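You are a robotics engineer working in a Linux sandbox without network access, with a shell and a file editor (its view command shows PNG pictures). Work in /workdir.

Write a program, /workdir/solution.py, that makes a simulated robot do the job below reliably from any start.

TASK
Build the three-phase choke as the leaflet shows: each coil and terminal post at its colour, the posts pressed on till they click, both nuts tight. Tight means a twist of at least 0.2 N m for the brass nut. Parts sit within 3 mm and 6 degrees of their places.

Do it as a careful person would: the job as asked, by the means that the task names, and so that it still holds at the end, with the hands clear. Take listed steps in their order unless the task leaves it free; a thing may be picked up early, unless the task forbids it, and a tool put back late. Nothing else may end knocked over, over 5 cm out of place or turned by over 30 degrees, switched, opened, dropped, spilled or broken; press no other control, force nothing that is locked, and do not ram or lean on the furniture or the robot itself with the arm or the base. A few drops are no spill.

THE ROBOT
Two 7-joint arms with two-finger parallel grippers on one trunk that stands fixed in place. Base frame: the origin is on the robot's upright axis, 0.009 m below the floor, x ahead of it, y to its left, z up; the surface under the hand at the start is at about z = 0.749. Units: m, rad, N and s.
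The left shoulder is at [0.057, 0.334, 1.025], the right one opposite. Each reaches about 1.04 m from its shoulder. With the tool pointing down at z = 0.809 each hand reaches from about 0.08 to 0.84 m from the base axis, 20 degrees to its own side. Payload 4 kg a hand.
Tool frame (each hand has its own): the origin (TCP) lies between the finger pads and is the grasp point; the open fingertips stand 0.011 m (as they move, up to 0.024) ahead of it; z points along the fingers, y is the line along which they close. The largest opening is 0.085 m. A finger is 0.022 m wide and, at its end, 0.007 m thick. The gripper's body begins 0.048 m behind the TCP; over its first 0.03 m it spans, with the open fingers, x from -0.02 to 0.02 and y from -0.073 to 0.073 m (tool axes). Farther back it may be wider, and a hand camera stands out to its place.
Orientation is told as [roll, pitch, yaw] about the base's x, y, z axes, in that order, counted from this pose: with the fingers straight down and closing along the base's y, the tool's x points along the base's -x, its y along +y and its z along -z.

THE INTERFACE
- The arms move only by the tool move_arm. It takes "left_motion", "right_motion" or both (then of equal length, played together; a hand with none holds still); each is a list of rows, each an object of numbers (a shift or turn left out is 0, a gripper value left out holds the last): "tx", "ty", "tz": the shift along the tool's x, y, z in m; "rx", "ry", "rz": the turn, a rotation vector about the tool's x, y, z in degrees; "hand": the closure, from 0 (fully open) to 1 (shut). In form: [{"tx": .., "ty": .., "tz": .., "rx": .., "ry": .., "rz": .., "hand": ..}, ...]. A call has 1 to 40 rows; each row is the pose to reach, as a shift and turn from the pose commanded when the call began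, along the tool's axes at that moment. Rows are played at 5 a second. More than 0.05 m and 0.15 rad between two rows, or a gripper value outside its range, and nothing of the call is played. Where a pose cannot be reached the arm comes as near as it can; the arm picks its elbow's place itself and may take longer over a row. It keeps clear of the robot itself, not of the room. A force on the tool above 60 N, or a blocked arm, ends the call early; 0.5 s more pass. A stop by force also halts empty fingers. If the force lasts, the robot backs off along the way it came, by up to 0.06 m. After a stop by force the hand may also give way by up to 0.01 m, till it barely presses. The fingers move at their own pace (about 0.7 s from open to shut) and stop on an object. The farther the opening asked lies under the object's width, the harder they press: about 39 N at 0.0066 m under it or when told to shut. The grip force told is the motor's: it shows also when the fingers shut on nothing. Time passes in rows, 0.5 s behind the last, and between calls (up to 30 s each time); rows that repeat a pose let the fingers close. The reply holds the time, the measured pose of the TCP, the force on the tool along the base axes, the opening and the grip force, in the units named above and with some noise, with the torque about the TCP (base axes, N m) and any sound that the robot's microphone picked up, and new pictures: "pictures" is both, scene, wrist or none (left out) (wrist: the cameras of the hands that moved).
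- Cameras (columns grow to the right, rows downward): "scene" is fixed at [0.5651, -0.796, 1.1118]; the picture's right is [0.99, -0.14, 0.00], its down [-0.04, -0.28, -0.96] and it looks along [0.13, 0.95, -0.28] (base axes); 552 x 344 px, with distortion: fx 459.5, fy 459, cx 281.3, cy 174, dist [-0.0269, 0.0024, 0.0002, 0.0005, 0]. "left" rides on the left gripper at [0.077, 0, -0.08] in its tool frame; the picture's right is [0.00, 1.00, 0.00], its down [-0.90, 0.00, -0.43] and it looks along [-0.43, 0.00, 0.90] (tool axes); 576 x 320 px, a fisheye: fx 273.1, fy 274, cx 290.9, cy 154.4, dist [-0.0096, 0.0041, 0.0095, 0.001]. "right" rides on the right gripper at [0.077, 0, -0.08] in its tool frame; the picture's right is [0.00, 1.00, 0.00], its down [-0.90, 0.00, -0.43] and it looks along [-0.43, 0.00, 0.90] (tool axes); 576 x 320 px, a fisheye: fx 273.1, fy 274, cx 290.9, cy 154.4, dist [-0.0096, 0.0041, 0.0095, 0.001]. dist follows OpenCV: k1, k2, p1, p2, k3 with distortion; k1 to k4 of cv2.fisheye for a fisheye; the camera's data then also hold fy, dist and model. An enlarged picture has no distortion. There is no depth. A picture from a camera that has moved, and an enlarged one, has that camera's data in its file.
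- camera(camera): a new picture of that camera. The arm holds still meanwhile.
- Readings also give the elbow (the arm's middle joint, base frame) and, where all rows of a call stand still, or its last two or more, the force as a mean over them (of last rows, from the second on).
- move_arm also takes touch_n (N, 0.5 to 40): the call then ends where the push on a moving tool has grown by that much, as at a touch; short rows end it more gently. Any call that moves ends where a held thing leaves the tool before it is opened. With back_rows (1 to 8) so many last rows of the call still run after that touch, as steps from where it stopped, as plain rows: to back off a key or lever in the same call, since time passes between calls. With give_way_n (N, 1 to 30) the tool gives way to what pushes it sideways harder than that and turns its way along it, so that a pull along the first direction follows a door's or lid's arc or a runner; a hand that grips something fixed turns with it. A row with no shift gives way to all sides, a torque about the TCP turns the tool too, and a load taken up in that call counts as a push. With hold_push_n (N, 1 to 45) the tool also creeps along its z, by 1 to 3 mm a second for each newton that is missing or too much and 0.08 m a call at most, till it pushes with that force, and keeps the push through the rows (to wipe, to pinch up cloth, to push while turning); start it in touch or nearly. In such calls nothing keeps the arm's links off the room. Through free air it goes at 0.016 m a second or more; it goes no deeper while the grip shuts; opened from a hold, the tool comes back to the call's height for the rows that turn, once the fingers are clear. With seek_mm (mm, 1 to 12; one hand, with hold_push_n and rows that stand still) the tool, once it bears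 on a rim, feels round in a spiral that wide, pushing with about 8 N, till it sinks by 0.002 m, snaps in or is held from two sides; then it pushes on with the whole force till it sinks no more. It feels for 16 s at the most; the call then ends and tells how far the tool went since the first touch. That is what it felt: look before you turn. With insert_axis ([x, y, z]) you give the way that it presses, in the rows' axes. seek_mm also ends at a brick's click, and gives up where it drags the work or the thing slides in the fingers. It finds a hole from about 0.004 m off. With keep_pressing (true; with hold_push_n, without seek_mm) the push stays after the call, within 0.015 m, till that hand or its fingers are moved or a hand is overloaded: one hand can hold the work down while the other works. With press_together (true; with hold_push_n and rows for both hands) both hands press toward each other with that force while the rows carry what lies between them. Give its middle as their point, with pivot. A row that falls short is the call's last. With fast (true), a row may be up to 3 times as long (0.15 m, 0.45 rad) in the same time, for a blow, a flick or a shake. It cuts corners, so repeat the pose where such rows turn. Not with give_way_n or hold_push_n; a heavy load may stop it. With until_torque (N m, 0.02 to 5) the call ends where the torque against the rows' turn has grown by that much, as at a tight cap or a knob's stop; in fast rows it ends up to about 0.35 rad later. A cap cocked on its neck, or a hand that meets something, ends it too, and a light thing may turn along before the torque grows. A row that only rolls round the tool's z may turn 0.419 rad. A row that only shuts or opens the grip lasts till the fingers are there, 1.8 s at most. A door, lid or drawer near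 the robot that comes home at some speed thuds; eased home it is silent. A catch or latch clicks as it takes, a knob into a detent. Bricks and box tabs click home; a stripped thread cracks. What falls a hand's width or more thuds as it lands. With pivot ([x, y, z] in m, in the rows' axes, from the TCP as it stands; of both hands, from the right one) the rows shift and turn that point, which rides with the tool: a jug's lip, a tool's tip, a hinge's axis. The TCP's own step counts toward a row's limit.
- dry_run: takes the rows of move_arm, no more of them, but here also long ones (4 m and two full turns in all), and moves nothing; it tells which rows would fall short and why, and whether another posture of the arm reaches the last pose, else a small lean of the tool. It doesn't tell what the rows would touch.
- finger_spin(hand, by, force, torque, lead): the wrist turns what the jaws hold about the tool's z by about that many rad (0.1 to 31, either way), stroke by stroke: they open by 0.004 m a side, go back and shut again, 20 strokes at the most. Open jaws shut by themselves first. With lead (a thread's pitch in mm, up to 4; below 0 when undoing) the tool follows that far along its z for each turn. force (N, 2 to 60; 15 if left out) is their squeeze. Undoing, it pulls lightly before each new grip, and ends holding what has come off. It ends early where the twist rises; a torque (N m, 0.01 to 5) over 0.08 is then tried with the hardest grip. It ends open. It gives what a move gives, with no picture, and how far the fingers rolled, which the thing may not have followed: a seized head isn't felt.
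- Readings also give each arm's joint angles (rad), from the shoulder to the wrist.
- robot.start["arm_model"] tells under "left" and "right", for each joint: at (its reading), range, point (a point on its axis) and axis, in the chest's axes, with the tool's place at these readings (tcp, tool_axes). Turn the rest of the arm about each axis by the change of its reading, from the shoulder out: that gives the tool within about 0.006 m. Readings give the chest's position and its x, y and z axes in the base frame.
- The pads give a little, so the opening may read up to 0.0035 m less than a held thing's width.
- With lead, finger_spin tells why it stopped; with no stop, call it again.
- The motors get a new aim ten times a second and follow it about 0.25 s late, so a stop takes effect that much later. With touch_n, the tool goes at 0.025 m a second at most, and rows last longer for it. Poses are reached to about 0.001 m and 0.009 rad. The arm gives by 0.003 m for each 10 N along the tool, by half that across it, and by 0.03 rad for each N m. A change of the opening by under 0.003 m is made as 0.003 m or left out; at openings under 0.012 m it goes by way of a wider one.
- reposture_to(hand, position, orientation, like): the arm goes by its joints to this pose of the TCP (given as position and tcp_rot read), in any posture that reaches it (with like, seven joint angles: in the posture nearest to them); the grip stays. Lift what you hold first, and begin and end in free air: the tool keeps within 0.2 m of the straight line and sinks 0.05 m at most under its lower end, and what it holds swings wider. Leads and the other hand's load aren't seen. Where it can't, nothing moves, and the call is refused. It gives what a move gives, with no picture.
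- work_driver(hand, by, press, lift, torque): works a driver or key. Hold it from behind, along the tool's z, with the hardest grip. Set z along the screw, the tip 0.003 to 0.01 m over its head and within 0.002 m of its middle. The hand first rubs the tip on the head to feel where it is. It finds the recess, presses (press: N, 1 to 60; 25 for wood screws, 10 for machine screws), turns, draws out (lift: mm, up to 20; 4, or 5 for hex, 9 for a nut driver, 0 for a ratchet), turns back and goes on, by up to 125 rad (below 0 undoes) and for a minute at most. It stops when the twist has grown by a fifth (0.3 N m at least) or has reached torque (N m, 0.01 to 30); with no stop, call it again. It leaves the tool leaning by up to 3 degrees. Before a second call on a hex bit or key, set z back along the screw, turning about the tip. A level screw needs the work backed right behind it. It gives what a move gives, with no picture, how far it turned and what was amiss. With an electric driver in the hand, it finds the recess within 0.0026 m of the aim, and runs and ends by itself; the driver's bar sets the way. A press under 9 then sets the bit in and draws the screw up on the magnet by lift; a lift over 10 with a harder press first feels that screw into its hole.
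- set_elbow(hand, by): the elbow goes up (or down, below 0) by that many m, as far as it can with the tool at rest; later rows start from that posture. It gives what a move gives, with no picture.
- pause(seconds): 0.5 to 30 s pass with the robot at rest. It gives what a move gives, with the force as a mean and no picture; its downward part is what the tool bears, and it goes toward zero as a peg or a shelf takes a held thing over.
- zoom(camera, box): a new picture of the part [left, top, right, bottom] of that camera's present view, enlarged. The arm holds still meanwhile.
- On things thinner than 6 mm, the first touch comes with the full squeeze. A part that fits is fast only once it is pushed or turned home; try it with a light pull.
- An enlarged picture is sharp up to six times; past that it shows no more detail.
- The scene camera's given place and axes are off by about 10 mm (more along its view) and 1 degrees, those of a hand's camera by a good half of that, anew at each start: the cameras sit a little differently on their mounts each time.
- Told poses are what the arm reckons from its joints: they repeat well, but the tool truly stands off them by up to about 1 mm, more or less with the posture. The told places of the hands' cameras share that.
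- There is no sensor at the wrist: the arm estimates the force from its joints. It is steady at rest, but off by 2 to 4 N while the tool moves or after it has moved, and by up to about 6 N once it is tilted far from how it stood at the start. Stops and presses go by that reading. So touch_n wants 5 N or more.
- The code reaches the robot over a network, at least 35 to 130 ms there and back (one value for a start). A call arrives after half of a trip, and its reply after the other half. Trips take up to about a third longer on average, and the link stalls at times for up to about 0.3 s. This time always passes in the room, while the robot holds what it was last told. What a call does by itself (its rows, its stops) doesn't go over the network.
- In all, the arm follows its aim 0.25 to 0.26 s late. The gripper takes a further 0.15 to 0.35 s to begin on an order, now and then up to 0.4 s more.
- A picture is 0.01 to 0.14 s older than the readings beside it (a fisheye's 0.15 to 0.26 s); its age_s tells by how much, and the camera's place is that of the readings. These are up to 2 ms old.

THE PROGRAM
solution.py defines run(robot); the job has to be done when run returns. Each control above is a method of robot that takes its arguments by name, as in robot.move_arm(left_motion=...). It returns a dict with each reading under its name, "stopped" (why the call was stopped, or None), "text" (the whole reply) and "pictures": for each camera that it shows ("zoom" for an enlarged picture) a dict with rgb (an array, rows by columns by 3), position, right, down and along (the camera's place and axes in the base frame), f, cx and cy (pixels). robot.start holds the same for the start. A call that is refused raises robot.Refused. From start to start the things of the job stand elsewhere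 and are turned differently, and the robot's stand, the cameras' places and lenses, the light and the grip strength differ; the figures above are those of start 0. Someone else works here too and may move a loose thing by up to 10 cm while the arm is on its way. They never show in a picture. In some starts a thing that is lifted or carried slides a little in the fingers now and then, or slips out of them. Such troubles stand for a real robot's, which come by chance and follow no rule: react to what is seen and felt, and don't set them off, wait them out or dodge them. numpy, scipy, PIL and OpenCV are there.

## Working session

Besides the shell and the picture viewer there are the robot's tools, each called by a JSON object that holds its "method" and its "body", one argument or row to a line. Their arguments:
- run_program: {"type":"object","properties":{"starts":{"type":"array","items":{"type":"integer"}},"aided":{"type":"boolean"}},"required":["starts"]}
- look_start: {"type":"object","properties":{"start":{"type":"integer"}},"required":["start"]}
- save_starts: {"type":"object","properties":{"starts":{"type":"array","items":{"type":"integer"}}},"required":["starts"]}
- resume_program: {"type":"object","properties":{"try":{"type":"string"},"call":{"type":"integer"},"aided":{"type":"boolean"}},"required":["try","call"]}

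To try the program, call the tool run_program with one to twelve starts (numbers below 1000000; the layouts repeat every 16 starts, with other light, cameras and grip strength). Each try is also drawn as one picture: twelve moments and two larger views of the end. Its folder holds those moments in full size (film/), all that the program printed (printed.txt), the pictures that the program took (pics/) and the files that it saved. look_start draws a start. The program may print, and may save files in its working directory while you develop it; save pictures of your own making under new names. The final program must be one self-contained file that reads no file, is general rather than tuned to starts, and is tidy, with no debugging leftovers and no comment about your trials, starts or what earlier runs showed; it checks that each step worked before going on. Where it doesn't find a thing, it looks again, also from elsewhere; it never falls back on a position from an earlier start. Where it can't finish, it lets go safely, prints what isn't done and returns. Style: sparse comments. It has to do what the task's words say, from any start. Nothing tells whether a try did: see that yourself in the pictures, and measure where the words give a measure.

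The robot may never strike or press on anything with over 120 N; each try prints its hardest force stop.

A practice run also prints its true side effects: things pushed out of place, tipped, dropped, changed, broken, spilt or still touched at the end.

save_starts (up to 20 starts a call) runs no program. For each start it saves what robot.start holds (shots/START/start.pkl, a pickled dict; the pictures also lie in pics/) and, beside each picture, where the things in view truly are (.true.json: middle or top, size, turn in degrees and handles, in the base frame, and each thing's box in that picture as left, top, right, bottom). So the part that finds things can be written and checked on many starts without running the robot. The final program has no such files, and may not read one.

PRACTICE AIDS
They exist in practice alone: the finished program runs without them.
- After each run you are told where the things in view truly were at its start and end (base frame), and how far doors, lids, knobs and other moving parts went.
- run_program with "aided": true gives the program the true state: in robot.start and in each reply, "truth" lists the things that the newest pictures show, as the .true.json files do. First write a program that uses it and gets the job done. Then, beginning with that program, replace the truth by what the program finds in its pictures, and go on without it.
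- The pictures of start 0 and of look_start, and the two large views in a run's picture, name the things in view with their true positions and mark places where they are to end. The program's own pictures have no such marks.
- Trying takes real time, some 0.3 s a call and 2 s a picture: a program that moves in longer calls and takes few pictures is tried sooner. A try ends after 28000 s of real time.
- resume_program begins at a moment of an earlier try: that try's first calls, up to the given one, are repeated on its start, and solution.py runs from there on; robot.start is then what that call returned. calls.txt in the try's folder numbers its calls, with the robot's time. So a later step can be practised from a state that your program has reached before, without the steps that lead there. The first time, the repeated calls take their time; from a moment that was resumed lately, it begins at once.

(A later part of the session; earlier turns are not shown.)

{"method": "run_program", "body": {
  "starts": [0],
  "aided": true
}}

```text
start 0: the program ran to its end; ended at 7 s after 12 calls; force stops 0; side effects: none; picture: runs/002_start0/film.png
truly, at the start (base frame, m): choke foot middle [0.75, 0.01, 0.812], turned -74.0 degrees; lamination pack middle [0.743, 0.278, 0.795], turned -85.0 degrees; lamination pack middle [0.787, 0.282, 0.795], turned -85.0 degrees; lamination pack middle [0.831, 0.286, 0.795], turned -85.0 degrees; red coil middle [0.701, -0.273, 0.777], turned -78.0 degrees; yellow coil middle [0.742, -0.142, 0.777], turned -57.0 degrees; blue coil middle [0.777, -0.262, 0.777], turned -89.0 degrees; yoke pack middle [0.925, -0.126, 0.759], turned -78.0 degrees; clamp bar middle [0.64, -0.011, 0.76], turned -95.0 degrees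; insulating sleeve middle [0.845, 0.038, 0.804], turned -51.0 degrees; insulating sleeve middle [0.878, -0.002, 0.804], turned -51.0 degrees; red terminal post middle [0.652, 0.132, 0.764], turned -82.0 degrees; yellow terminal post middle [0.588, 0.154, 0.764], turned -83.0 degrees; blue terminal post middle [0.638, 0.17, 0.764], turned -96.0 degrees; brass nut middle [0.692, 0.165, 0.757], turned -80.0 degrees; brass nut middle [0.687, 0.223, 0.757], turned -47.0 degrees
truly, at the end (base frame, m): choke foot middle [0.75, 0.01, 0.812], turned -74.0 degrees; lamination pack middle [0.743, 0.278, 0.795], turned -85.0 degrees; lamination pack middle [0.787, 0.282, 0.795], turned -85.0 degrees; lamination pack middle [0.831, 0.286, 0.795], turned -85.0 degrees; red coil middle [0.701, -0.273, 0.777], turned -78.0 degrees; yellow coil middle [0.742, -0.142, 0.777], turned -57.0 degrees; blue coil middle [0.777, -0.262, 0.777], turned -89.0 degrees; yoke pack middle [0.925, -0.126, 0.759], turned -78.0 degrees; clamp bar middle [0.64, -0.011, 0.76], turned -95.0 degrees; insulating sleeve middle [0.845, 0.038, 0.804], turned -51.0 degrees; insulating sleeve middle [0.878, -0.002, 0.804], turned -51.0 degrees; red terminal post middle [0.652, 0.132, 0.764], turned -82.0 degrees; yellow terminal post middle [0.588, 0.154, 0.764], turned -83.0 degrees; blue terminal post middle [0.638, 0.17, 0.764], turned -96.0 degrees; brass nut middle [0.692, 0.165, 0.757], turned -80.0 degrees; brass nut middle [0.687, 0.223, 0.757], turned -47.0 degrees
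), 'down': array([-0.0739, -0.0037,  0.9973]), 'along': array([ 9.973e-01, -8.000e-04,  7.390e-02]), 'f': 764.5, 'cx': 578.3, 'cy': 49.8, 'age_s': 0.252, 'rgb': (576, 576, 3)}
2.80 times; it has an f, cx and cy of its own
leafz4 {'position': array([6.1650e-01, 7.0000e-04, 1.0376e+00]), 'right': array([6.0e-04, 1.0e+00, 3.8e-03]), 'down': array([-0.0738, -0.0037,  0.9973]), 'along': array([ 9.973e-01, -8.000e-04,  7.380e-02]), 'f': 806.8, 'cx': 68.5, 'cy': 46.5, 'age_s': 0.225, 'rgb': (576, 576, 3)}
2.95 times; it has an f, cx and cy of its own
clock: 5.9
left_position: [0.4636, 0.2835, 1.0516]
left_tcp_rot: [-0.003, -0.002, 0.0]
left_force: [-1.5, 1.6, -1.6]
left_torque: [-0.27, -0.26, -0.08]
left_grip_width: 0.0853
left_grasp_force: 0.0
left_joint angles: [-0.604, 0.41, -1.044, 1.541, 0.356, 1.395, 2.676]
left_elbow: [0.189, 0.4289, 1.413]
right_position: [0.6795, 0.0002, 0.9795]
right_tcp_rot: [0.002, -0.452, 0.0]
right_force: [1.3, 0.7, 0.0]
right_torque: [-0.08, 0.17, 0.18]
right_grip_width: 0.0853
right_grasp_force: 0.2
right_joint angles: [0.344, 0.801, -0.562, 1.079, 0.778, 1.08, 2.168]
right_elbow: [0.3441, -0.2351, 1.32]
right joints allow a turn about the tool's z of: [6.109, -1.047]
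chest position: [0.0001, -0.0001, 1.0248]
chest axes: [[1.0, 0.0, 0.0], [0.0, 1.0, 0.0], [0.0, 0.0, 1.0]]
top {'position': array([ 0.576 , -0.    ,  1.0188]), 'right': array([-6.0e-04,  1.0e+00,  3.1e-03]), 'down': array([ 0.6231, -0.0021,  0.7821]), 'along': array([ 0.7821,  0.0024, -0.6231]), 'f': 273.1, 'cx': 290.9, 'cy': 154.4, 'fy': 274.0, 'dist': array([-0.0096,  0.0041,  0.0095,  0.001 ]), 'model': 'fisheye', 'age_s': 0.252, 'rgb': (320, 576, 3)}
topz0 {'position': array([5.7600e-01, 1.0000e-04, 1.0188e+00]), 'right': array([-6.e-04,  1.e+00,  3.e-03]), 'down': array([ 0.6228, -0.002 ,  0.7823]), 'along': array([ 0.7823,  0.0023, -0.6228]), 'f': 134.3, 'cx': 287.8, 'cy': 287.8, 'age_s': 0.226, 'rgb': (576, 576, 3)}
topz1 {'position': array([5.7600e-01, 2.0000e-04, 1.0189e+00]), 'right': array([-6.0e-04,  1.0e+00,  2.9e-03]), 'down': array([ 0.6226, -0.0019,  0.7825]), 'along': array([ 0.7825,  0.0023, -0.6226]), 'f': 709.2, 'cx': 290.7, 'cy': 270.1, 'age_s': 0.242, 'rgb': (576, 576, 3)}
topz2 {'position': array([5.7600e-01, 2.0000e-04, 1.0189e+00]), 'right': array([-6.0e-04,  1.0e+00,  2.8e-03]), 'down': array([ 0.6224, -0.0019,  0.7827]), 'along': array([ 0.7827,  0.0023, -0.6224]), 'f': 1532.9, 'cx': 293.2, 'cy': 255.0, 'age_s': 0.249, 'rgb': (576, 576, 3)}
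```

```bash
cd /workdir && ls -R runs/002_start0 | head -70; cat runs/002_start0/calls.txt
```

```text
runs/002_start0:
calls.txt
film
film.png
leaf.png
leafz0.png
leafz1.png
leafz2.png
leafz3.png
leafz4.png
pics
printed.txt
solution.py
top.png
topz0.png
topz1.png
topz2.png

runs/002_start0/film:
00_0s.png
01_0s.png
02_0s.png
03_6s.png
04_6s.png
05_6s.png
06_6s.png
07_6s.png
08_6s.png
09_7s.png
10_7s.png
11_7s.png

runs/002_start0/pics:
000_left.json
000_left.png
000_right.json
000_right.png
000_scene.json
000_scene.png
002_right.json
002_right.png
003_zoom.json
003_zoom.png
004_zoom.json
004_zoom.png
005_zoom.json
005_zoom.png
006_zoom.json
006_zoom.png
007_zoom.json
007_zoom.png
010_right.json
010_right.png
011_zoom.json
011_zoom.png
012_zoom.json
012_zoom.png
013_zoom.json
013_zoom.png
1 2.9 s move_arm
2 3.1 s camera
3 3.2 s zoom
4 3.4 s zoom
5 3.5 s zoom
6 3.7 s zoom
7 3.8 s zoom
8 5.9 s move_arm
9 6.1 s camera
10 6.2 s zoom
11 6.3 s zoom
12 6.5 s zoom
```

```bash
cd /workdir && cat > mont.py <<'EOF'
import sys,cv2,numpy as np
def mont(out,cols,files,scale=1):
    ims=[cv2.imread(f) if isinstance(f,str) else f for f in files]
    h=max(i.shape[0] for i in ims);w=max(i.shape[1] for i in ims)
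    rows=(len(ims)+cols-1)//cols
    g=np.zeros((rows*h,cols*w,3),np.uint8)
    for k,i in enumerate(ims): g[k//cols*h:k//cols*h+i.shape[0],k%cols*w:k%cols*w+i.shape[1]]=i
    if scale!=1: g=cv2.resize(g,None,fx=scale,fy=scale,interpolation=cv2.INTER_AREA if scale<1 else cv2.INTER_CUBIC)
    cv2.imwrite(out,g)
if __name__=='__main__':
    mont('/workdir/pics/m.png',int(sys.argv[1]),sys.argv[3:],float(sys.argv[2]))
EOF
python3 mont.py 2 1.2 runs/002_start0/leafz[1-4].png; cp pics/m.png pics/leaf.png; python3 mont.py 3 1 runs/002_start0/topz*.png
```

```text
(no output)
```

View /workdir/pics/leaf.png

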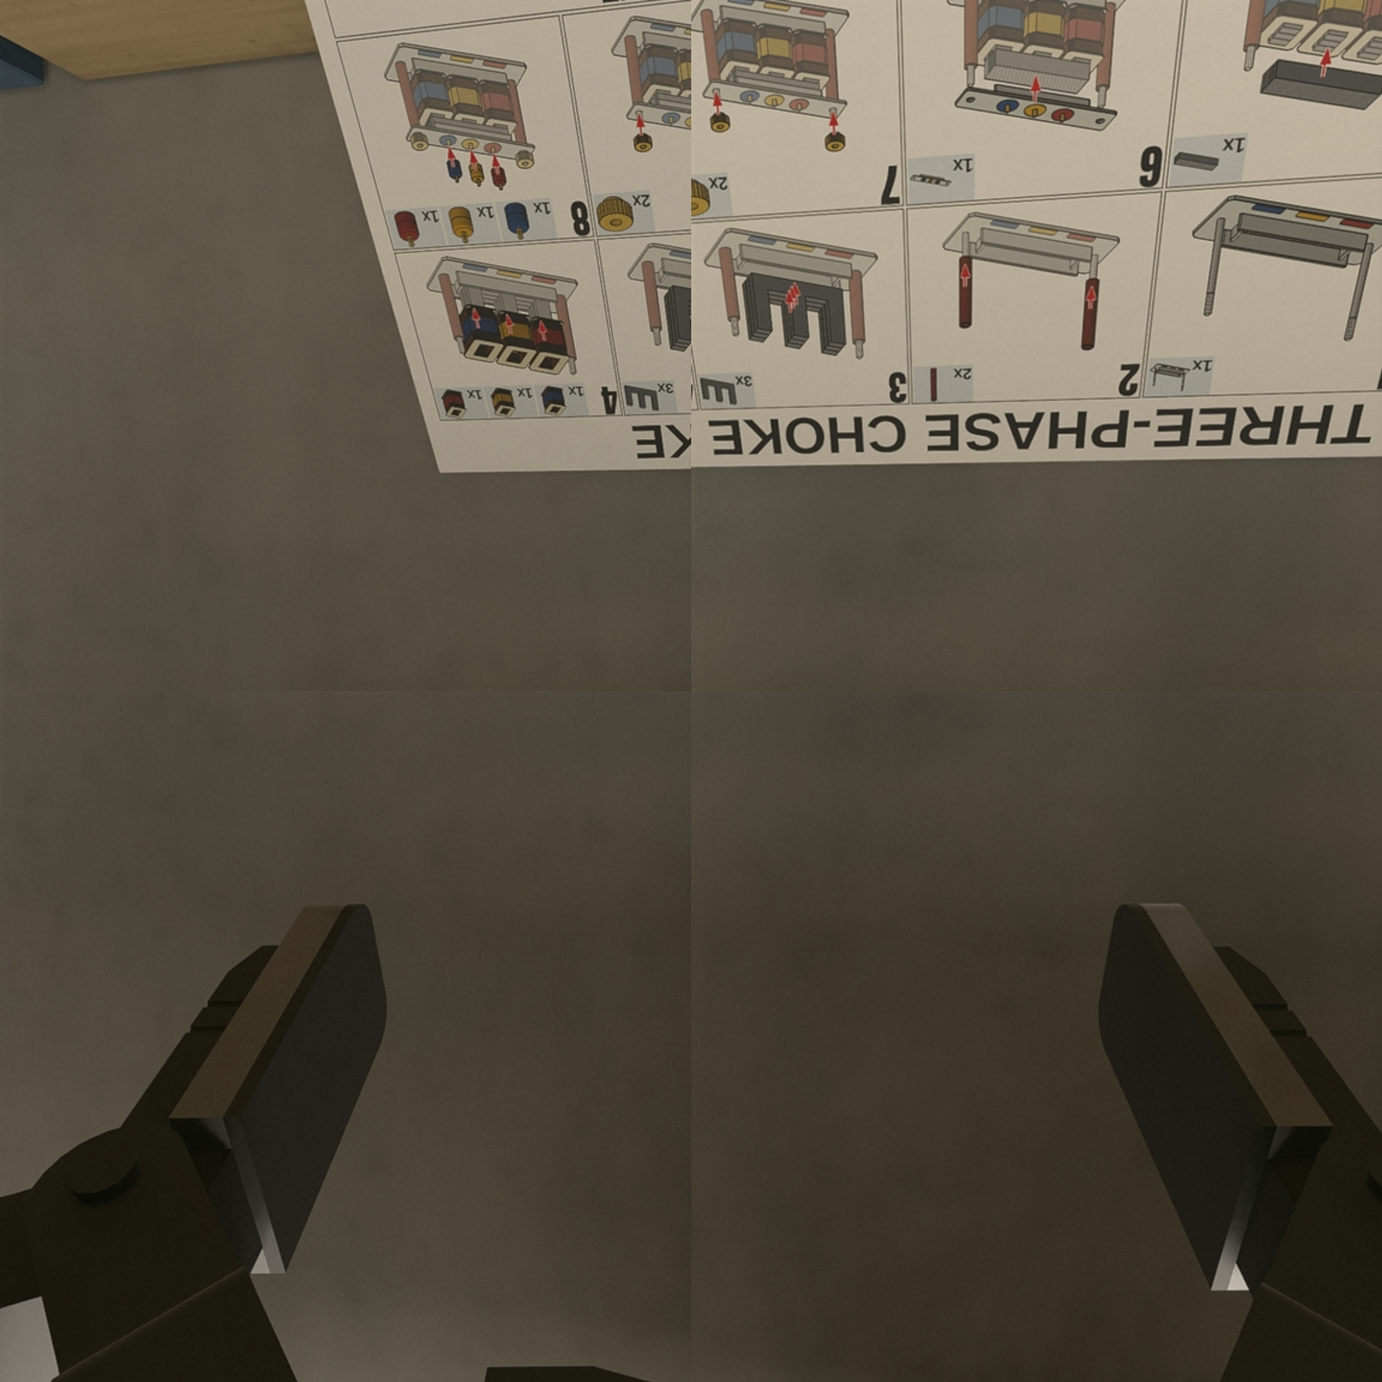

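View /workdir/pics/m.png

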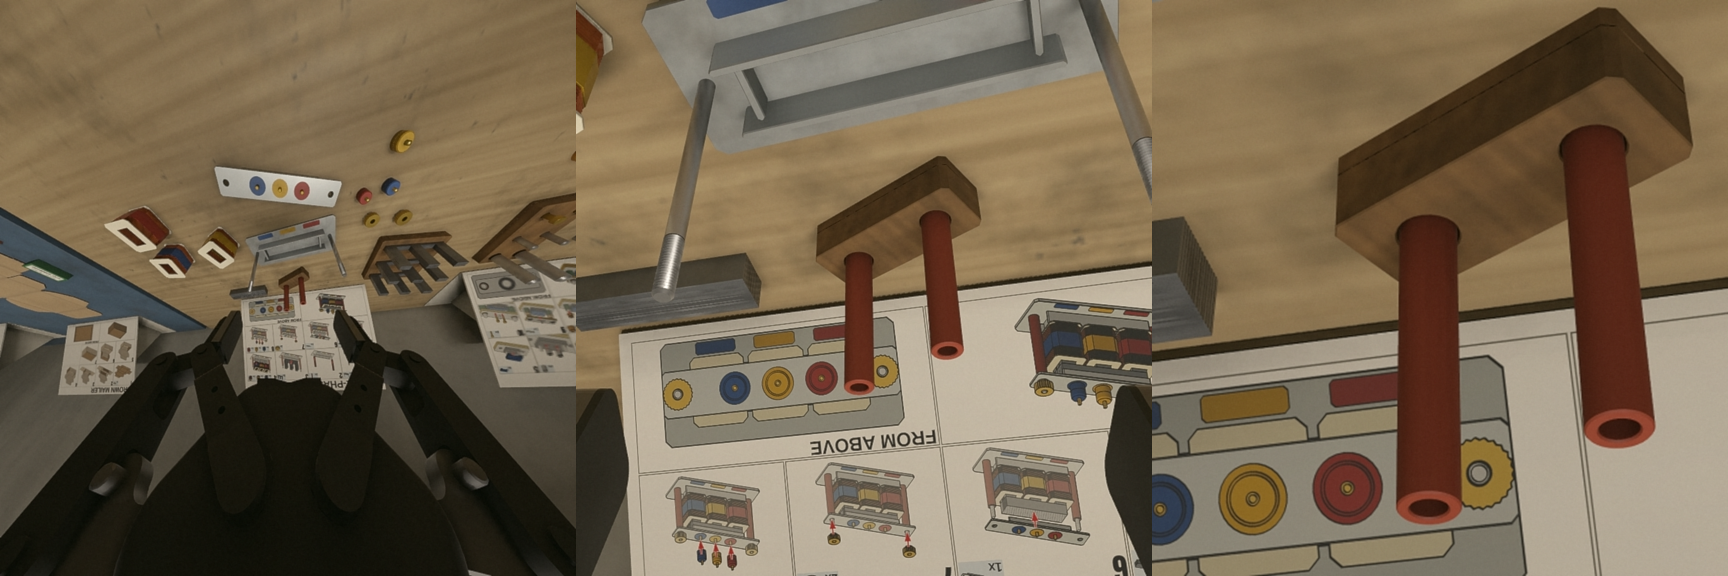

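```bash
cd /workdir && mkdir -p dev && cat > dev/probe_base.py <<'EOF'
import numpy as np, cv2, pickle
from scipy.spatial.transform import Rotation as Rot
R0=np.diag([-1.,1,-1])
class P:
    def __init__(s,robot):
        s.r=robot; st=robot.start
        s.cur={h:(np.array(st[h+'_position']),Rot.from_euler('xyz',st[h+'_tcp_rot']).as_matrix()@R0) for h in('left','right')}
        s.log=[]; s.last=st
    def go(s,h,p,rpy,hand=None,**kw):
        p0,Ra=s.cur[h]; Rb=Rot.from_euler('xyz',rpy).as_matrix()@R0
        d=Ra.T@(np.array(p)-p0); rv=Rot.from_matrix(Ra.T@Rb).as_rotvec()
        n=int(max(np.linalg.norm(d)/.04,np.linalg.norm(rv)/.13))+1
        rows=[dict(zip(('tx','ty','tz','rx','ry','rz'),map(float,np.r_[d*min(k/n,1),np.degrees(rv)*min(k/n,1)]))) for k in range(1,n+4)]
        if hand is not None:
            for q in rows:q['hand']=hand
        r=s.r.move_arm(**{h+'_motion':rows},**kw); s.last=r
        s.cur[h]=(np.array(p),Rb); print('go',h,np.round(p,4),r[h+'_position'],r[h+'_tcp_rot'],r[h+'_grip_width'],r['stopped']); return r
    def zoom(s,h,X,half,name):
        p,R=s.cur[h]
        q=R.T@(np.array(X)-p)-[.077,0,-.08]
        c=np.array([[0,1,0],[-.902,0,-.431],[-.431,0,.902]])@q
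        th=np.arctan2(np.hypot(c[0],c[1]),c[2]); u=c[:2]/max(np.hypot(c[0],c[1]),1e-9)*th*273.5+[290.9,154.4]
        w=max(half/np.linalg.norm(c)*273,20)
        b=[max(u[0]-w,0),max(u[1]-w,0),min(u[0]+w,576),min(u[1]+w,320)]
        r=s.r.zoom(camera=h,box=[int(x) for x in b]); pic=r['pictures']['zoom']
        cv2.imwrite(name+'.png',pic['rgb'][::-1,::-1,::-1])
        s.log.append((name,h,pic,{k:v for k,v in s.last.items() if k!='pictures'},r.get('truth')))
        print(name,r['text'][:40],[k for k in r if k not in('text','pictures')])
    def view(s,h,X,dist,elev,yaw,half,name):
        pitch=-(np.pi/2-elev-0.4455)
        R=Rot.from_euler('xyz',[0,pitch,yaw]).as_matrix()@R0
        al=R@np.array([-.431,0,.902]); cam=np.array(X)-dist*al
        s.go(h,cam-R@np.array([.077,0,-.08]),[0,pitch,yaw]); s.zoom(h,X,half,name)
    def done(s): pickle.dump(s.log,open('log.pkl','wb'))
EOF
cat dev/probe_base.py > solution.py; cat >> solution.py <<'EOF'
def run(robot):
    p=P(robot); d=np.radians
    p.view('right',[1.0,0.0,0.87],.33,d(30),0,.09,'leaf')
    for i,(y,z) in enumerate([(.08,.92),(-.08,.92),(.08,.80),(-.08,.8)]): p.zoom('right',[1.0,y,z],.075,'leaf%d'%i)
    F=[.75,.01,.765]
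    p.view('right',F,.30,d(90),d(16),.11,'foot_top')
    p.zoom('right',[.735,.06,.77],.05,'foot_top2')
    p.view('right',[.75,.01,.80],.28,d(40),d(16),.11,'foot_front')
    p.zoom('right',[.728,.087,.86],.025,'rod')
    p.view('right',[.75,.01,.78],.30,d(55),d(75),.08,'foot_side')
    p.view('right',[.64,-.011,.76],.28,d(90),0,.11,'bar_top')
    p.view('right',[.64,-.011,.76],.30,d(22),0,.11,'bar_front')
    p.zoom('right',[.64,-.011,.76],.04,'bar_front2')
    p.view('right',[.635,-.08,.76],.32,d(30),d(60),.04,'bar_side')
    p.view('right',[.742,-.142,.78],.25,d(90),d(33),.045,'coil_top')
    p.view('right',[.742,-.142,.78],.28,d(22),d(10),.045,'coil_front')
    p.view('right',[.925,-.126,.76],.3,d(55),d(10),.075,'yoke')
    p.view('right',[.86,.02,.82],.25,d(70),d(10),.05,'sleeve')
    p.go('right',[.5,-.35,1.05],[0,0,0])
    p.view('left',[.787,.282,.80],.28,d(85),0,.08,'pack_top')
    p.view('left',[.76,.282,.80],.28,d(35),0,.08,'pack_front')
    p.view('left',[.66,.165,.76],.22,d(90),0,.05,'post_top')
    p.view('left',[.66,.165,.76],.28,d(22),d(-15),.05,'post_front')
    p.zoom('left',[.588,.154,.764],.02,'post_front2')
    p.zoom('left',[.687,.223,.757],.02,'nut_front2')
    p.done()
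EOF
```

```text
(no output)
```

{"method": "run_program", "body": {
  "starts": [0],
  "aided": true
}}

```text
start 0: the program ran to its end; ended at 57 s after 40 calls; force stops 3, the hardest at 76 N; side effects: none; picture: runs/003_start0/film.png
truly, at the start (base frame, m): choke foot middle [0.75, 0.01, 0.812], turned -74.0 degrees; lamination pack middle [0.743, 0.278, 0.795], turned -85.0 degrees; lamination pack middle [0.787, 0.282, 0.795], turned -85.0 degrees; lamination pack middle [0.831, 0.286, 0.795], turned -85.0 degrees; red coil middle [0.701, -0.273, 0.777], turned -78.0 degrees; yellow coil middle [0.742, -0.142, 0.777], turned -57.0 degrees; blue coil middle [0.777, -0.262, 0.777], turned -89.0 degrees; yoke pack middle [0.925, -0.126, 0.759], turned -78.0 degrees; clamp bar middle [0.64, -0.011, 0.76], turned -95.0 degrees; insulating sleeve middle [0.845, 0.038, 0.804], turned -51.0 degrees; insulating sleeve middle [0.878, -0.002, 0.804], turned -51.0 degrees; red terminal post middle [0.652, 0.132, 0.764], turned -82.0 degrees; yellow terminal post middle [0.588, 0.154, 0.764], turned -83.0 degrees; blue terminal post middle [0.638, 0.17, 0.764], turned -96.0 degrees; brass nut middle [0.692, 0.165, 0.757], turned -80.0 degrees; brass nut middle [0.687, 0.223, 0.757], turned -47.0 degrees
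truly, at the end (base frame, m): choke foot middle [0.749, 0.015, 0.812], turned -77.0 degrees; lamination pack middle [0.743, 0.278, 0.795], turned -85.0 degrees; lamination pack middle [0.787, 0.282, 0.795], turned -85.0 degrees; lamination pack middle [0.831, 0.286, 0.795], turned -85.0 degrees; red coil middle [0.721, -0.301, 0.777], turned -41.0 degrees; yellow coil middle [0.755, -0.187, 0.777], turned -54.0 degrees; blue coil middle [0.777, -0.262, 0.777], turned -89.0 degrees; yoke pack middle [0.925, -0.126, 0.759], turned -78.0 degrees; clamp bar middle [0.651, -0.073, 0.76], turned -84.0 degrees; insulating sleeve middle [0.845, 0.038, 0.804], turned -51.0 degrees; insulating sleeve middle [0.878, -0.002, 0.804], turned -51.0 degrees; red terminal post middle [0.652, 0.132, 0.764], turned -82.0 degrees; yellow terminal post middle [0.588, 0.154, 0.764], turned -83.0 degrees; blue terminal post middle [0.638, 0.17, 0.764], turned -96.0 degrees; brass nut middle [0.692, 0.165, 0.757], turned -80.0 degrees; brass nut middle [0.687, 0.223, 0.757], turned -47.0 degrees
-1.012, 1.229] 0.0853 None
bar_side 7.87 times; it has an f, cx and cy of it ['stopped', '7.87 times; it has an f, cx and cy of its own', 'truth']
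go right [ 0.7713 -0.123   0.9245] [0.8895, -0.1654, 0.9216] [-0.079, -0.442, 0.559] 0.0853 None
coil_top 5.69 times; it has an f, cx and cy of it ['stopped', '5.69 times; it has an f, cx and cy of its own', 'truth']
go right [ 0.5955 -0.1678  0.8778] [0.8375, -0.1861, 0.8675] [0.515, -1.26, -0.243] 0.0853 stopped in row 9 (right hand): the force on the tool passed its limit at 73 N (the readings are from after the stop); the commanded pose is now the measured one
coil_front 6.43 times; it has an f, cx and cy of it ['stopped', '6.43 times; it has an f, cx and cy of its own', 'truth']
go right [ 0.8433 -0.1404  0.9394] [0.985, -0.1905, 1.0274] [0.241, -0.85, 0.07] 0.0853 None
yoke 4.02 times; it has an f, cx and cy of it ['stopped', '4.02 times; it has an f, cx and cy of its own', 'truth']
go right [0.8437 0.0171 0.9678] [0.9819, -0.1799, 1.0318] [0.248, -0.845, 0.068] 0.0853 None
sleeve 5.11 times; it has an f, cx and cy of it ['stopped', '5.11 times; it has an f, cx and cy of its own', 'truth']
go right [ 0.5  -0.35  1.05] [0.7917, -0.4622, 0.7733] [0.445, -0.883, -0.195] 0.0855 stopped in row 14 (right hand): the force on the tool passed its limit at 68 N (the readings are from after the stop); the commanded pose is now the measured one
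go left [0.8066 0.282  0.9769] [0.6653, 0.2823, 1.0085] [-0.004, 0.208, 0.003] 0.0853 None
pack_top 3.48 times; it has an f, cx and cy of it ['stopped', '3.48 times; it has an f, cx and cy of its own', 'truth']
go left [0.6371 0.282  0.9287] [0.5052, 0.2821, 0.9352] [-0.006, -0.662, 0.005] 0.0853 None
pack_front 3.48 times; it has an f, cx and cy of it ['stopped', '3.48 times; it has an f, cx and cy of its own', 'truth']
go left [0.695  0.165  0.8746] [0.5697, 0.1653, 0.8897] [-0.004, 0.293, -0.005] 0.0853 None
post_top 4.48 times; it has an f, cx and cy of it ['stopped', '4.48 times; it has an f, cx and cy of its own', 'truth']
go left [0.5163 0.2035 0.8578] [0.4353, 0.1955, 0.8558] [0.0, -0.622, -0.211] 0.0853 None
post_front 5.76 times; it has an f, cx and cy of it ['stopped', '5.76 times; it has an f, cx and cy of its own', 'truth']
post_front2 7.87 times; it has an f, cx and cy of it ['stopped', '7.87 times; it has an f, cx and cy of its own', 'truth']
nut_front2 7.87 times; it has an f, cx and cy of it ['stopped', '7.87 times; it has an f, cx and cy of its own', 'truth']
```

```bash
cd /workdir && grep '^go' runs/003_start0/printed.txt | cut -c1-170; python3 -c "
import pickle
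L=pickle.load(open('runs/003_start0/log.pkl','rb'))
for n,h,p,l,t in L:
    if n in('foot_top','pack_top'): print(n,l['text']); print([k for k in l])
"
```

```text
go right [0.823  0.     1.0125] [0.8227, 0.0009, 1.0125] [0.0, -0.602, 0.0] 0.0853 None
go right [0.7836 0.0196 0.9595] [0.8174, 0.0012, 1.006] [-0.007, -0.508, 0.03] 0.0853 None
go right [ 0.6431 -0.0207  0.939 ] [0.7498, -0.002, 0.8755] [-0.061, -1.379, 0.087] 0.0853 None
go right [ 0.7285 -0.0701  0.9594] [0.7746, -0.072, 0.9442] [-0.948, -0.529, 1.412] 0.0853 None
go right [ 0.6749 -0.011   0.9345] [0.7724, -0.0003, 0.8996] [0.248, -0.48, -0.253] 0.0853 None
go right [ 0.4727 -0.011   0.8653] [0.7431, 0.0366, 0.8158] [0.576, -1.107, -0.672] 0.0853 stopped in row 8 (right hand): the force on the tool passed its limit at 76 N (
go right [ 0.5508 -0.2258  0.8975] [0.766, -0.1927, 0.8255] [-0.522, -1.012, 1.229] 0.0853 None
go right [ 0.7713 -0.123   0.9245] [0.8895, -0.1654, 0.9216] [-0.079, -0.442, 0.559] 0.0853 None
go right [ 0.5955 -0.1678  0.8778] [0.8375, -0.1861, 0.8675] [0.515, -1.26, -0.243] 0.0853 stopped in row 9 (right hand): the force on the tool passed its limit at 73 N (
go right [ 0.8433 -0.1404  0.9394] [0.985, -0.1905, 1.0274] [0.241, -0.85, 0.07] 0.0853 None
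go right [0.8437 0.0171 0.9678] [0.9819, -0.1799, 1.0318] [0.248, -0.845, 0.068] 0.0853 None
go right [ 0.5  -0.35  1.05] [0.7917, -0.4622, 0.7733] [0.445, -0.883, -0.195] 0.0855 stopped in row 14 (right hand): the force on the tool passed its limit at 68 N (the 
go left [0.8066 0.282  0.9769] [0.6653, 0.2823, 1.0085] [-0.004, 0.208, 0.003] 0.0853 None
go left [0.6371 0.282  0.9287] [0.5052, 0.2821, 0.9352] [-0.006, -0.662, 0.005] 0.0853 None
go left [0.695  0.165  0.8746] [0.5697, 0.1653, 0.8897] [-0.004, 0.293, -0.005] 0.0853 None
go left [0.5163 0.2035 0.8578] [0.4353, 0.1955, 0.8558] [0.0, -0.622, -0.211] 0.0853 None
foot_top clock: 5.5
left_position: [0.4636, 0.2835, 1.0516]
left_tcp_rot: [-0.003, -0.002, 0.0]
left_force: [-1.9, 0.7, -0.1]
left_torque: [-0.14, -0.31, 0.02]
left_grip_width: 0.0853
left_grasp_force: 0.0
left_joint angles: [-0.604, 0.41, -1.044, 1.539, 0.356, 1.395, 2.676]
left_elbow: [0.189, 0.4289, 1.413]
right_position: [0.8174, 0.0012, 1.006]
right_tcp_rot: [-0.007, -0.508, 0.03]
right_force: [1.9, -0.7, 1.0]
right_torque: [0.01, 0.41, 0.17]
right_grip_width: 0.0853
right_grasp_force: 0.0
right_joint angles: [0.482, 1.201, -0.469, 0.075, 0.696, 1.424, 2.67]
right_elbow: [0.409, -0.1541, 1.1799]
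right hand out of reach, approached as far as the arm can: row 2 (row 2: joint 4 at its end (1 is at the shoulder); short by 0.008 m and 0.14 rad)
right joints allow a turn about the tool's z of: [5.76, -0.349]
chest position: [0.0001, -0.0001, 1.0248]
chest axes: [[1.0, 0.0, 0.0], [0.0, 1.0, 0.0], [0.0, 0.0, 1.0]]
['stopped', 'text', 'clock', 'left_position', 'left_tcp_rot', 'left_force', 'left_torque', 'left_grip_width', 'left_grasp_force', 'left_joint angles', 'left_elbow', 'right_position', 'right_tcp_rot', 'right_force', 'right_torque', 'right_grip_width', 'right_grasp_force', 'right_joint angles', 'right_elbow', 'right hand out of reach, approached as far as the arm can', "right joints allow a turn about the tool's z of", 'chest position', 'chest axes', 'truth']
pack_top clock: 45.8
left_position: [0.6653, 0.2823, 1.0085]
left_tcp_rot: [-0.004, 0.208, 0.003]
left_force: [-2.5, 0.6, -1.9]
left_torque: [-0.23, -0.41, -0.14]
left_grip_width: 0.0853
left_grasp_force: 0.0
left_joint angles: [0.005, 1.096, -0.644, 0.237, 0.552, 2.056, 2.971]
left_elbow: [0.4319, 0.3349, 1.2208]
left hand out of reach, approached as far as the arm can: row 6 (row 6: joint 6 at its end (1 is at the shoulder); short by 0.028 m and 0.035 rad)
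right_position: [0.7927, -0.4619, 0.774]
right_tcp_rot: [0.458, -0.895, -0.203]
right_force: [0.8, 1.2, 3.0]
right_torque: [-0.14, 0.29, 0.08]
right_grip_width: 0.0861
right_grasp_force: 0.0
right_joint angles: [0.112, 1.368, 1.042, 1.508, 0.827, -1.346, 1.686]
right_elbow: [0.472, -0.2918, 1.1041]
left joints allow a turn about the tool's z of: [0.0, -6.109]
chest position: [-0.0, -0.0, 1.0248]
chest axes: [[1.0, 0.0, 0.0001], [0.0, 1.0, -0.0001], [-0.0001, 0.0001, 1.0]]
stops so far: 3, the hardest at 76 N
['stopped', 'text', 'clock', 'left_position', 'left_tcp_rot', 'left_force', 'left_torque', 'left_grip_width', 'left_grasp_force', 'left_joint angles', 'left_elbow', 'left hand out of reach, approached as far as the arm can', 'right_position', 'right_tcp_rot', 'right_force', 'right_torque', 'right_grip_width', 'right_grasp_force', 'right_joint angles', 'right_elbow', "left joints allow a turn about the tool's z of", 'chest position', 'chest axes', 'stops so far', 'truth']
```

```bash
cd /workdir && cat > dev/probe_base.py <<'EOF'
import numpy as np, cv2, pickle
from scipy.spatial.transform import Rotation as Rot
R0=np.diag([-1.,1,-1])
def wrist_dist(h,p,R):
    sh=np.array([.06,.33 if h=='left' else -.33,1.025])
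    return np.linalg.norm(np.array(p)-.3095*R[:,2]-sh)
class P:
    def __init__(s,robot):
        s.r=robot; s.log=[]; s.last=robot.start
    def pose(s,h):
        st=s.last
        return np.array(st[h+'_position']),Rot.from_euler('xyz',st[h+'_tcp_rot']).as_matrix()@R0
    def go(s,h,p,rpy,hand=None,step=.04,hold=3,**kw):
        p0,Ra=s.pose(h); Rb=Rot.from_euler('xyz',rpy).as_matrix()@R0
        d=Ra.T@(np.array(p)-p0); rv=Rot.from_matrix(Ra.T@Rb).as_rotvec()
        n=int(max(np.linalg.norm(d)/step,np.linalg.norm(rv)/.13))+1
        rows=[dict(zip(('tx','ty','tz','rx','ry','rz'),map(float,np.r_[d*min(k/n,1),np.degrees(rv)*min(k/n,1)]))) for k in range(1,n+1+hold)]
        if hand is not None:
            for q in rows:q['hand']=hand
        r=s.r.move_arm(**{h+'_motion':rows},**kw); s.last=r
        print('go',h,np.round(p,4),'wd %.3f'%wrist_dist(h,p,Rb),r[h+'_position'],r[h+'_tcp_rot'],r[h+'_grip_width'],r[h+'_force'],r['stopped'],[v for k,v in r.items() if 'reach' in k]); return r
    def zoom(s,h,X,half,name):
        p,R=s.pose(h)
        q=R.T@(np.array(X)-p)-[.077,0,-.08]
        c=np.array([[0,1,0],[-.902,0,-.431],[-.431,0,.902]])@q
        th=np.arctan2(np.hypot(c[0],c[1]),c[2]); u=c[:2]/max(np.hypot(c[0],c[1]),1e-9)*th*273.5+[290.9,154.4]
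        w=max(half/np.linalg.norm(c)*273,20)
        b=[max(u[0]-w,0),max(u[1]-w,0),min(u[0]+w,576),min(u[1]+w,320)]
        try: r=s.r.zoom(camera=h,box=[int(x) for x in b])
        except s.r.Refused as e:
            print(name,'refused',e); return
        pic=r['pictures']['zoom']
        cv2.imwrite(name+'.png',pic['rgb'][::-1,::-1,::-1])
        s.log.append((name,h,pic,{k:v for k,v in s.last.items() if k!='pictures'},r.get('truth')))
    def view(s,h,X,dist,elev,yaw,half,name,pitch=None):
        if pitch is None: pitch=min(-(np.pi/2-elev-0.4455),0)
        R=Rot.from_euler('xyz',[0,pitch,yaw]).as_matrix()@R0
        al=np.array([np.cos(elev)*np.cos(yaw),np.cos(elev)*np.sin(yaw),-np.sin(elev)]); cam=np.array(X)-dist*al
        p=cam-R@np.array([.077,0,-.08])
        if wrist_dist(h,p,R)>.725: print(name,'too far',wrist_dist(h,p,R)); return
        s.go(h,p,[0,pitch,yaw]); s.zoom(h,X,half,name)
    def done(s): pickle.dump(s.log,open('log.pkl','wb'))
EOF
cat dev/probe_base.py > solution.py; cat >> solution.py <<'EOF'
def run(robot):
    p=P(robot); d=np.radians
    p.go('left',[.45,.36,1.05],[0,0,0])
    p.view('right',[.85,0.0,0.86],.36,d(30),0,.14,'leaf')
    for i,(x,y,z) in enumerate([(.88,.08,.92),(.88,-.08,.92),(.81,.08,.80),(.81,-.08,.8)]): p.zoom('right',[x,y,z],.08,'leaf%d'%i)
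    F=[.591,-.009,.755]
    p.view('right',F,.27,d(85),0,.11,'foot_top')
    p.zoom('right',[.591,.05,.76],.05,'foot_top2')
    p.view('right',[.591,-.009,.79],.28,d(35),0,.11,'foot_front')
    p.zoom('right',[.591,.072,.85],.025,'rod')
    p.view('right',[.591,-.009,.77],.30,d(55),d(35),.08,'foot_side')
    p.view('right',[.487,.008,.752],.27,d(85),0,.11,'bar_top')
    p.view('right',[.487,.008,.752],.30,d(22),0,.11,'bar_front',pitch=-.5)
    p.zoom('right',[.487,.008,.752],.04,'bar_front2')
    p.go('right',[.42,-.1,.95],[0,0,0])
    p.view('right',[.547,-.165,.78],.22,d(88),0,.04,'coil_top')
    p.view('right',[.547,-.165,.77],.28,d(28),d(20),.045,'coil_front',pitch=-.5)
    p.go('right',[.5,-.2,.95],[0,0,0])
    p.view('right',[.724,-.208,.751],.27,d(60),d(10),.075,'yoke')
    p.view('right',[.696,.0,.81],.24,d(70),d(10),.05,'sleeve')
    p.go('right',[.45,-.35,1.05],[0,0,0])
    p.view('left',[.70,.197,.79],.24,d(85),0,.08,'pack_top')
    p.view('left',[.69,.197,.79],.28,d(35),0,.08,'pack_front')
    p.view('left',[.61,.15,.76],.22,d(85),0,.045,'post_top')
    p.view('left',[.61,.15,.76],.28,d(25),d(-15),.04,'post_front',pitch=-.5)
    p.zoom('left',[.528,.199,.756],.02,'post_front2')
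    p.go('left',[.45,.3,.95],[0,0,0])
    p.go('right',[.45,-.25,1.0],[0,0,0])
    p.go('right',[.45,-.05,1.0],[0,0,-1.5])
    p.go('left',[.45,.5,1.0],[0,0,0])
    p.view('right',[.487,.09,.752],.28,d(35),d(-80),.035,'bar_end',pitch=-.1)
    p.done()
EOF
```

```text
(no output)
```

{"method": "run_program", "body": {
  "starts": [2],
  "aided": true
}}

```text
start 2: the program ran to its end; ended at 59 s after 42 calls; force stops 0; side effects: none; picture: runs/004_start2/film.png
truly, at the start (base frame, m): choke foot middle [0.591, -0.009, 0.804], turned -90.0 degrees; lamination pack middle [0.679, 0.197, 0.787], turned -91.0 degrees; lamination pack middle [0.723, 0.197, 0.787], turned -91.0 degrees; lamination pack middle [0.767, 0.196, 0.787], turned -91.0 degrees; red coil middle [0.419, -0.152, 0.769], turned -99.0 degrees; yellow coil middle [0.547, -0.165, 0.769], turned -65.0 degrees; blue coil middle [0.641, -0.191, 0.769], turned -78.0 degrees; yoke pack middle [0.724, -0.208, 0.751], turned -101.0 degrees; clamp bar middle [0.487, 0.008, 0.752], turned -90.0 degrees; insulating sleeve middle [0.685, 0.023, 0.796], turned -65.0 degrees; insulating sleeve middle [0.707, -0.024, 0.796], turned -65.0 degrees; red terminal post middle [0.62, 0.125, 0.756], turned -98.0 degrees; yellow terminal post middle [0.528, 0.199, 0.756], turned -92.0 degrees; blue terminal post middle [0.428, 0.204, 0.756], turned -58.0 degrees; brass nut middle [0.608, 0.173, 0.749], turned -60.0 degrees; brass nut middle [0.479, 0.152, 0.749], turned -123.0 degrees
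truly, at the end (base frame, m): choke foot middle [0.591, -0.009, 0.804], turned -90.0 degrees; lamination pack middle [0.679, 0.197, 0.787], turned -91.0 degrees; lamination pack middle [0.723, 0.197, 0.787], turned -91.0 degrees; lamination pack middle [0.767, 0.196, 0.787], turned -91.0 degrees; red coil middle [0.419, -0.152, 0.769], turned -99.0 degrees; yellow coil middle [0.547, -0.165, 0.769], turned -65.0 degrees; blue coil middle [0.641, -0.191, 0.769], turned -78.0 degrees; yoke pack middle [0.724, -0.208, 0.751], turned -101.0 degrees; clamp bar middle [0.487, 0.008, 0.752], turned -90.0 degrees; insulating sleeve middle [0.685, 0.023, 0.796], turned -65.0 degrees; insulating sleeve middle [0.707, -0.024, 0.796], turned -65.0 degrees; red terminal post middle [0.62, 0.125, 0.756], turned -98.0 degrees; yellow terminal post middle [0.528, 0.199, 0.756], turned -92.0 degrees; blue terminal post middle [0.428, 0.204, 0.756], turned -58.0 degrees; brass nut middle [0.608, 0.173, 0.749], turned -60.0 degrees; brass nut middle [0.479, 0.152, 0.749], turned -123.0 degrees
-3.4, -2.0] None []
go right [0.647  0.     1.0176] wd 0.583 [0.6465, 0.0002, 1.0173] [0.004, -0.604, 0.0] 0.0853 [1.1, -0.5, 1.1] None []
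go right [ 0.6445 -0.009   0.944 ] wd 0.705 [0.6452, -0.0093, 0.9448] [-0.005, 0.003, 0.001] 0.0853 [0.9, 0.9, 0.5] None []
go right [ 0.468  -0.009   0.9188] wd 0.442 [0.468, -0.0082, 0.919] [0.001, -0.515, -0.002] 0.0853 [0.8, 0.5, 0.7] None []
go right [ 0.523  -0.0566  0.9495] wd 0.538 [0.5225, -0.0576, 0.9484] [0.007, -0.171, 0.609] 0.0853 [1.0, 1.6, -0.3] None []
go right [0.5405 0.008  0.941 ] wd 0.629 [0.5404, 0.0088, 0.941] [-0.009, 0.0, 0.0] 0.0853 [1.0, -0.5, 0.5] None []
go right [0.3148 0.008  0.8311] wd 0.363 [0.3152, 0.0079, 0.8313] [0.003, -0.503, -0.002] 0.0853 [1.2, 0.0, 1.7] None []
go right [ 0.42 -0.1   0.95] wd 0.487 [0.4198, -0.0998, 0.9494] [0.002, 0.002, 0.004] 0.0853 [0.1, 1.3, 0.4] None []
go right [ 0.6163 -0.165   0.9199] wd 0.615 [0.6162, -0.1659, 0.9193] [-0.004, -0.002, -0.003] 0.0853 [0.6, -0.2, 0.9] None []
go right [ 0.4142 -0.2133  0.8682] wd 0.252 [0.4138, -0.2131, 0.8693] [0.005, -0.497, 0.344] 0.0853 [2.0, -0.2, -0.1] None []
go right [ 0.5  -0.2   0.95] wd 0.515 [0.4997, -0.1995, 0.9499] [0.0, -0.005, 0.0] 0.0853 [2.0, 1.2, 0.5] None []
go right [ 0.6728 -0.217   0.9111] wd 0.630 [0.6736, -0.2171, 0.9101] [-0.002, -0.071, 0.174] 0.0853 [0.8, 0.2, -0.3] None []
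sleeve too far 0.751053950921966
go right [ 0.45 -0.35  1.05] wd 0.514 [0.4494, -0.3496, 1.0491] [-0.002, -0.003, 0.002] 0.0853 [2.2, 0.6, -0.3] None []
pack_top too far 0.7461787825802901
go left [0.567  0.197  0.9188] wd 0.413 [0.5674, 0.1976, 0.9183] [-0.004, -0.513, 0.002] 0.0853 [-2.5, -0.4, -0.6] None []
go left [0.6678 0.15   0.8992] wd 0.660 [0.6684, 0.1501, 0.899] [0.005, 0.002, 0.002] 0.0853 [-0.8, -1.4, -1.0] None []
go left [0.4672 0.1883 0.845 ] wd 0.298 [0.4665, 0.1886, 0.8443] [0.002, -0.505, -0.262] 0.0853 [-2.1, -1.6, -1.6] None []
go left [0.45 0.3  0.95] wd 0.456 [0.4503, 0.2998, 0.9499] [0.002, -0.002, 0.0] 0.0853 [0.0, -1.9, -0.5] None []
go right [ 0.45 -0.25  1.  ] wd 0.489 [0.4498, -0.2503, 1.0004] [-0.002, -0.002, 0.003] 0.0853 [1.4, -0.1, 0.9] None []
go right [ 0.45 -0.05  1.  ] wd 0.558 [0.4504, -0.0502, 1.0011] [0.0, 0.005, -1.501] 0.0853 [1.2, 0.3, 0.6] None []
go left [0.45 0.5  1.  ] wd 0.512 [0.4506, 0.5008, 1.0001] [-0.007, 0.003, -0.002] 0.0853 [-3.2, 0.4, 0.9] None []
go right [0.4619 0.2326 0.8407] wd 0.724 [0.4622, 0.2326, 0.8405] [-0.005, -0.101, -1.398] 0.0853 [1.5, 0.3, -0.8] None []
```

```bash
cd /workdir && R=runs/004_start2; python3 mont.py 3 1 $R/foot_top.png $R/foot_top2.png $R/foot_front.png $R/rod.png $R/foot_side.png $R/bar_top.png $R/bar_front.png $R/bar_front2.png $R/bar_end.png; cp pics/m.png pics/a.png; python3 mont.py 3 1 $R/coil_top.png $R/coil_front.png $R/yoke.png $R/pack_front.png $R/post_top.png $R/post_front.png;  cp pics/m.png pics/b.png; python3 mont.py 2 1 $R/leaf[0-3].png
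```

```text
(no output)
```

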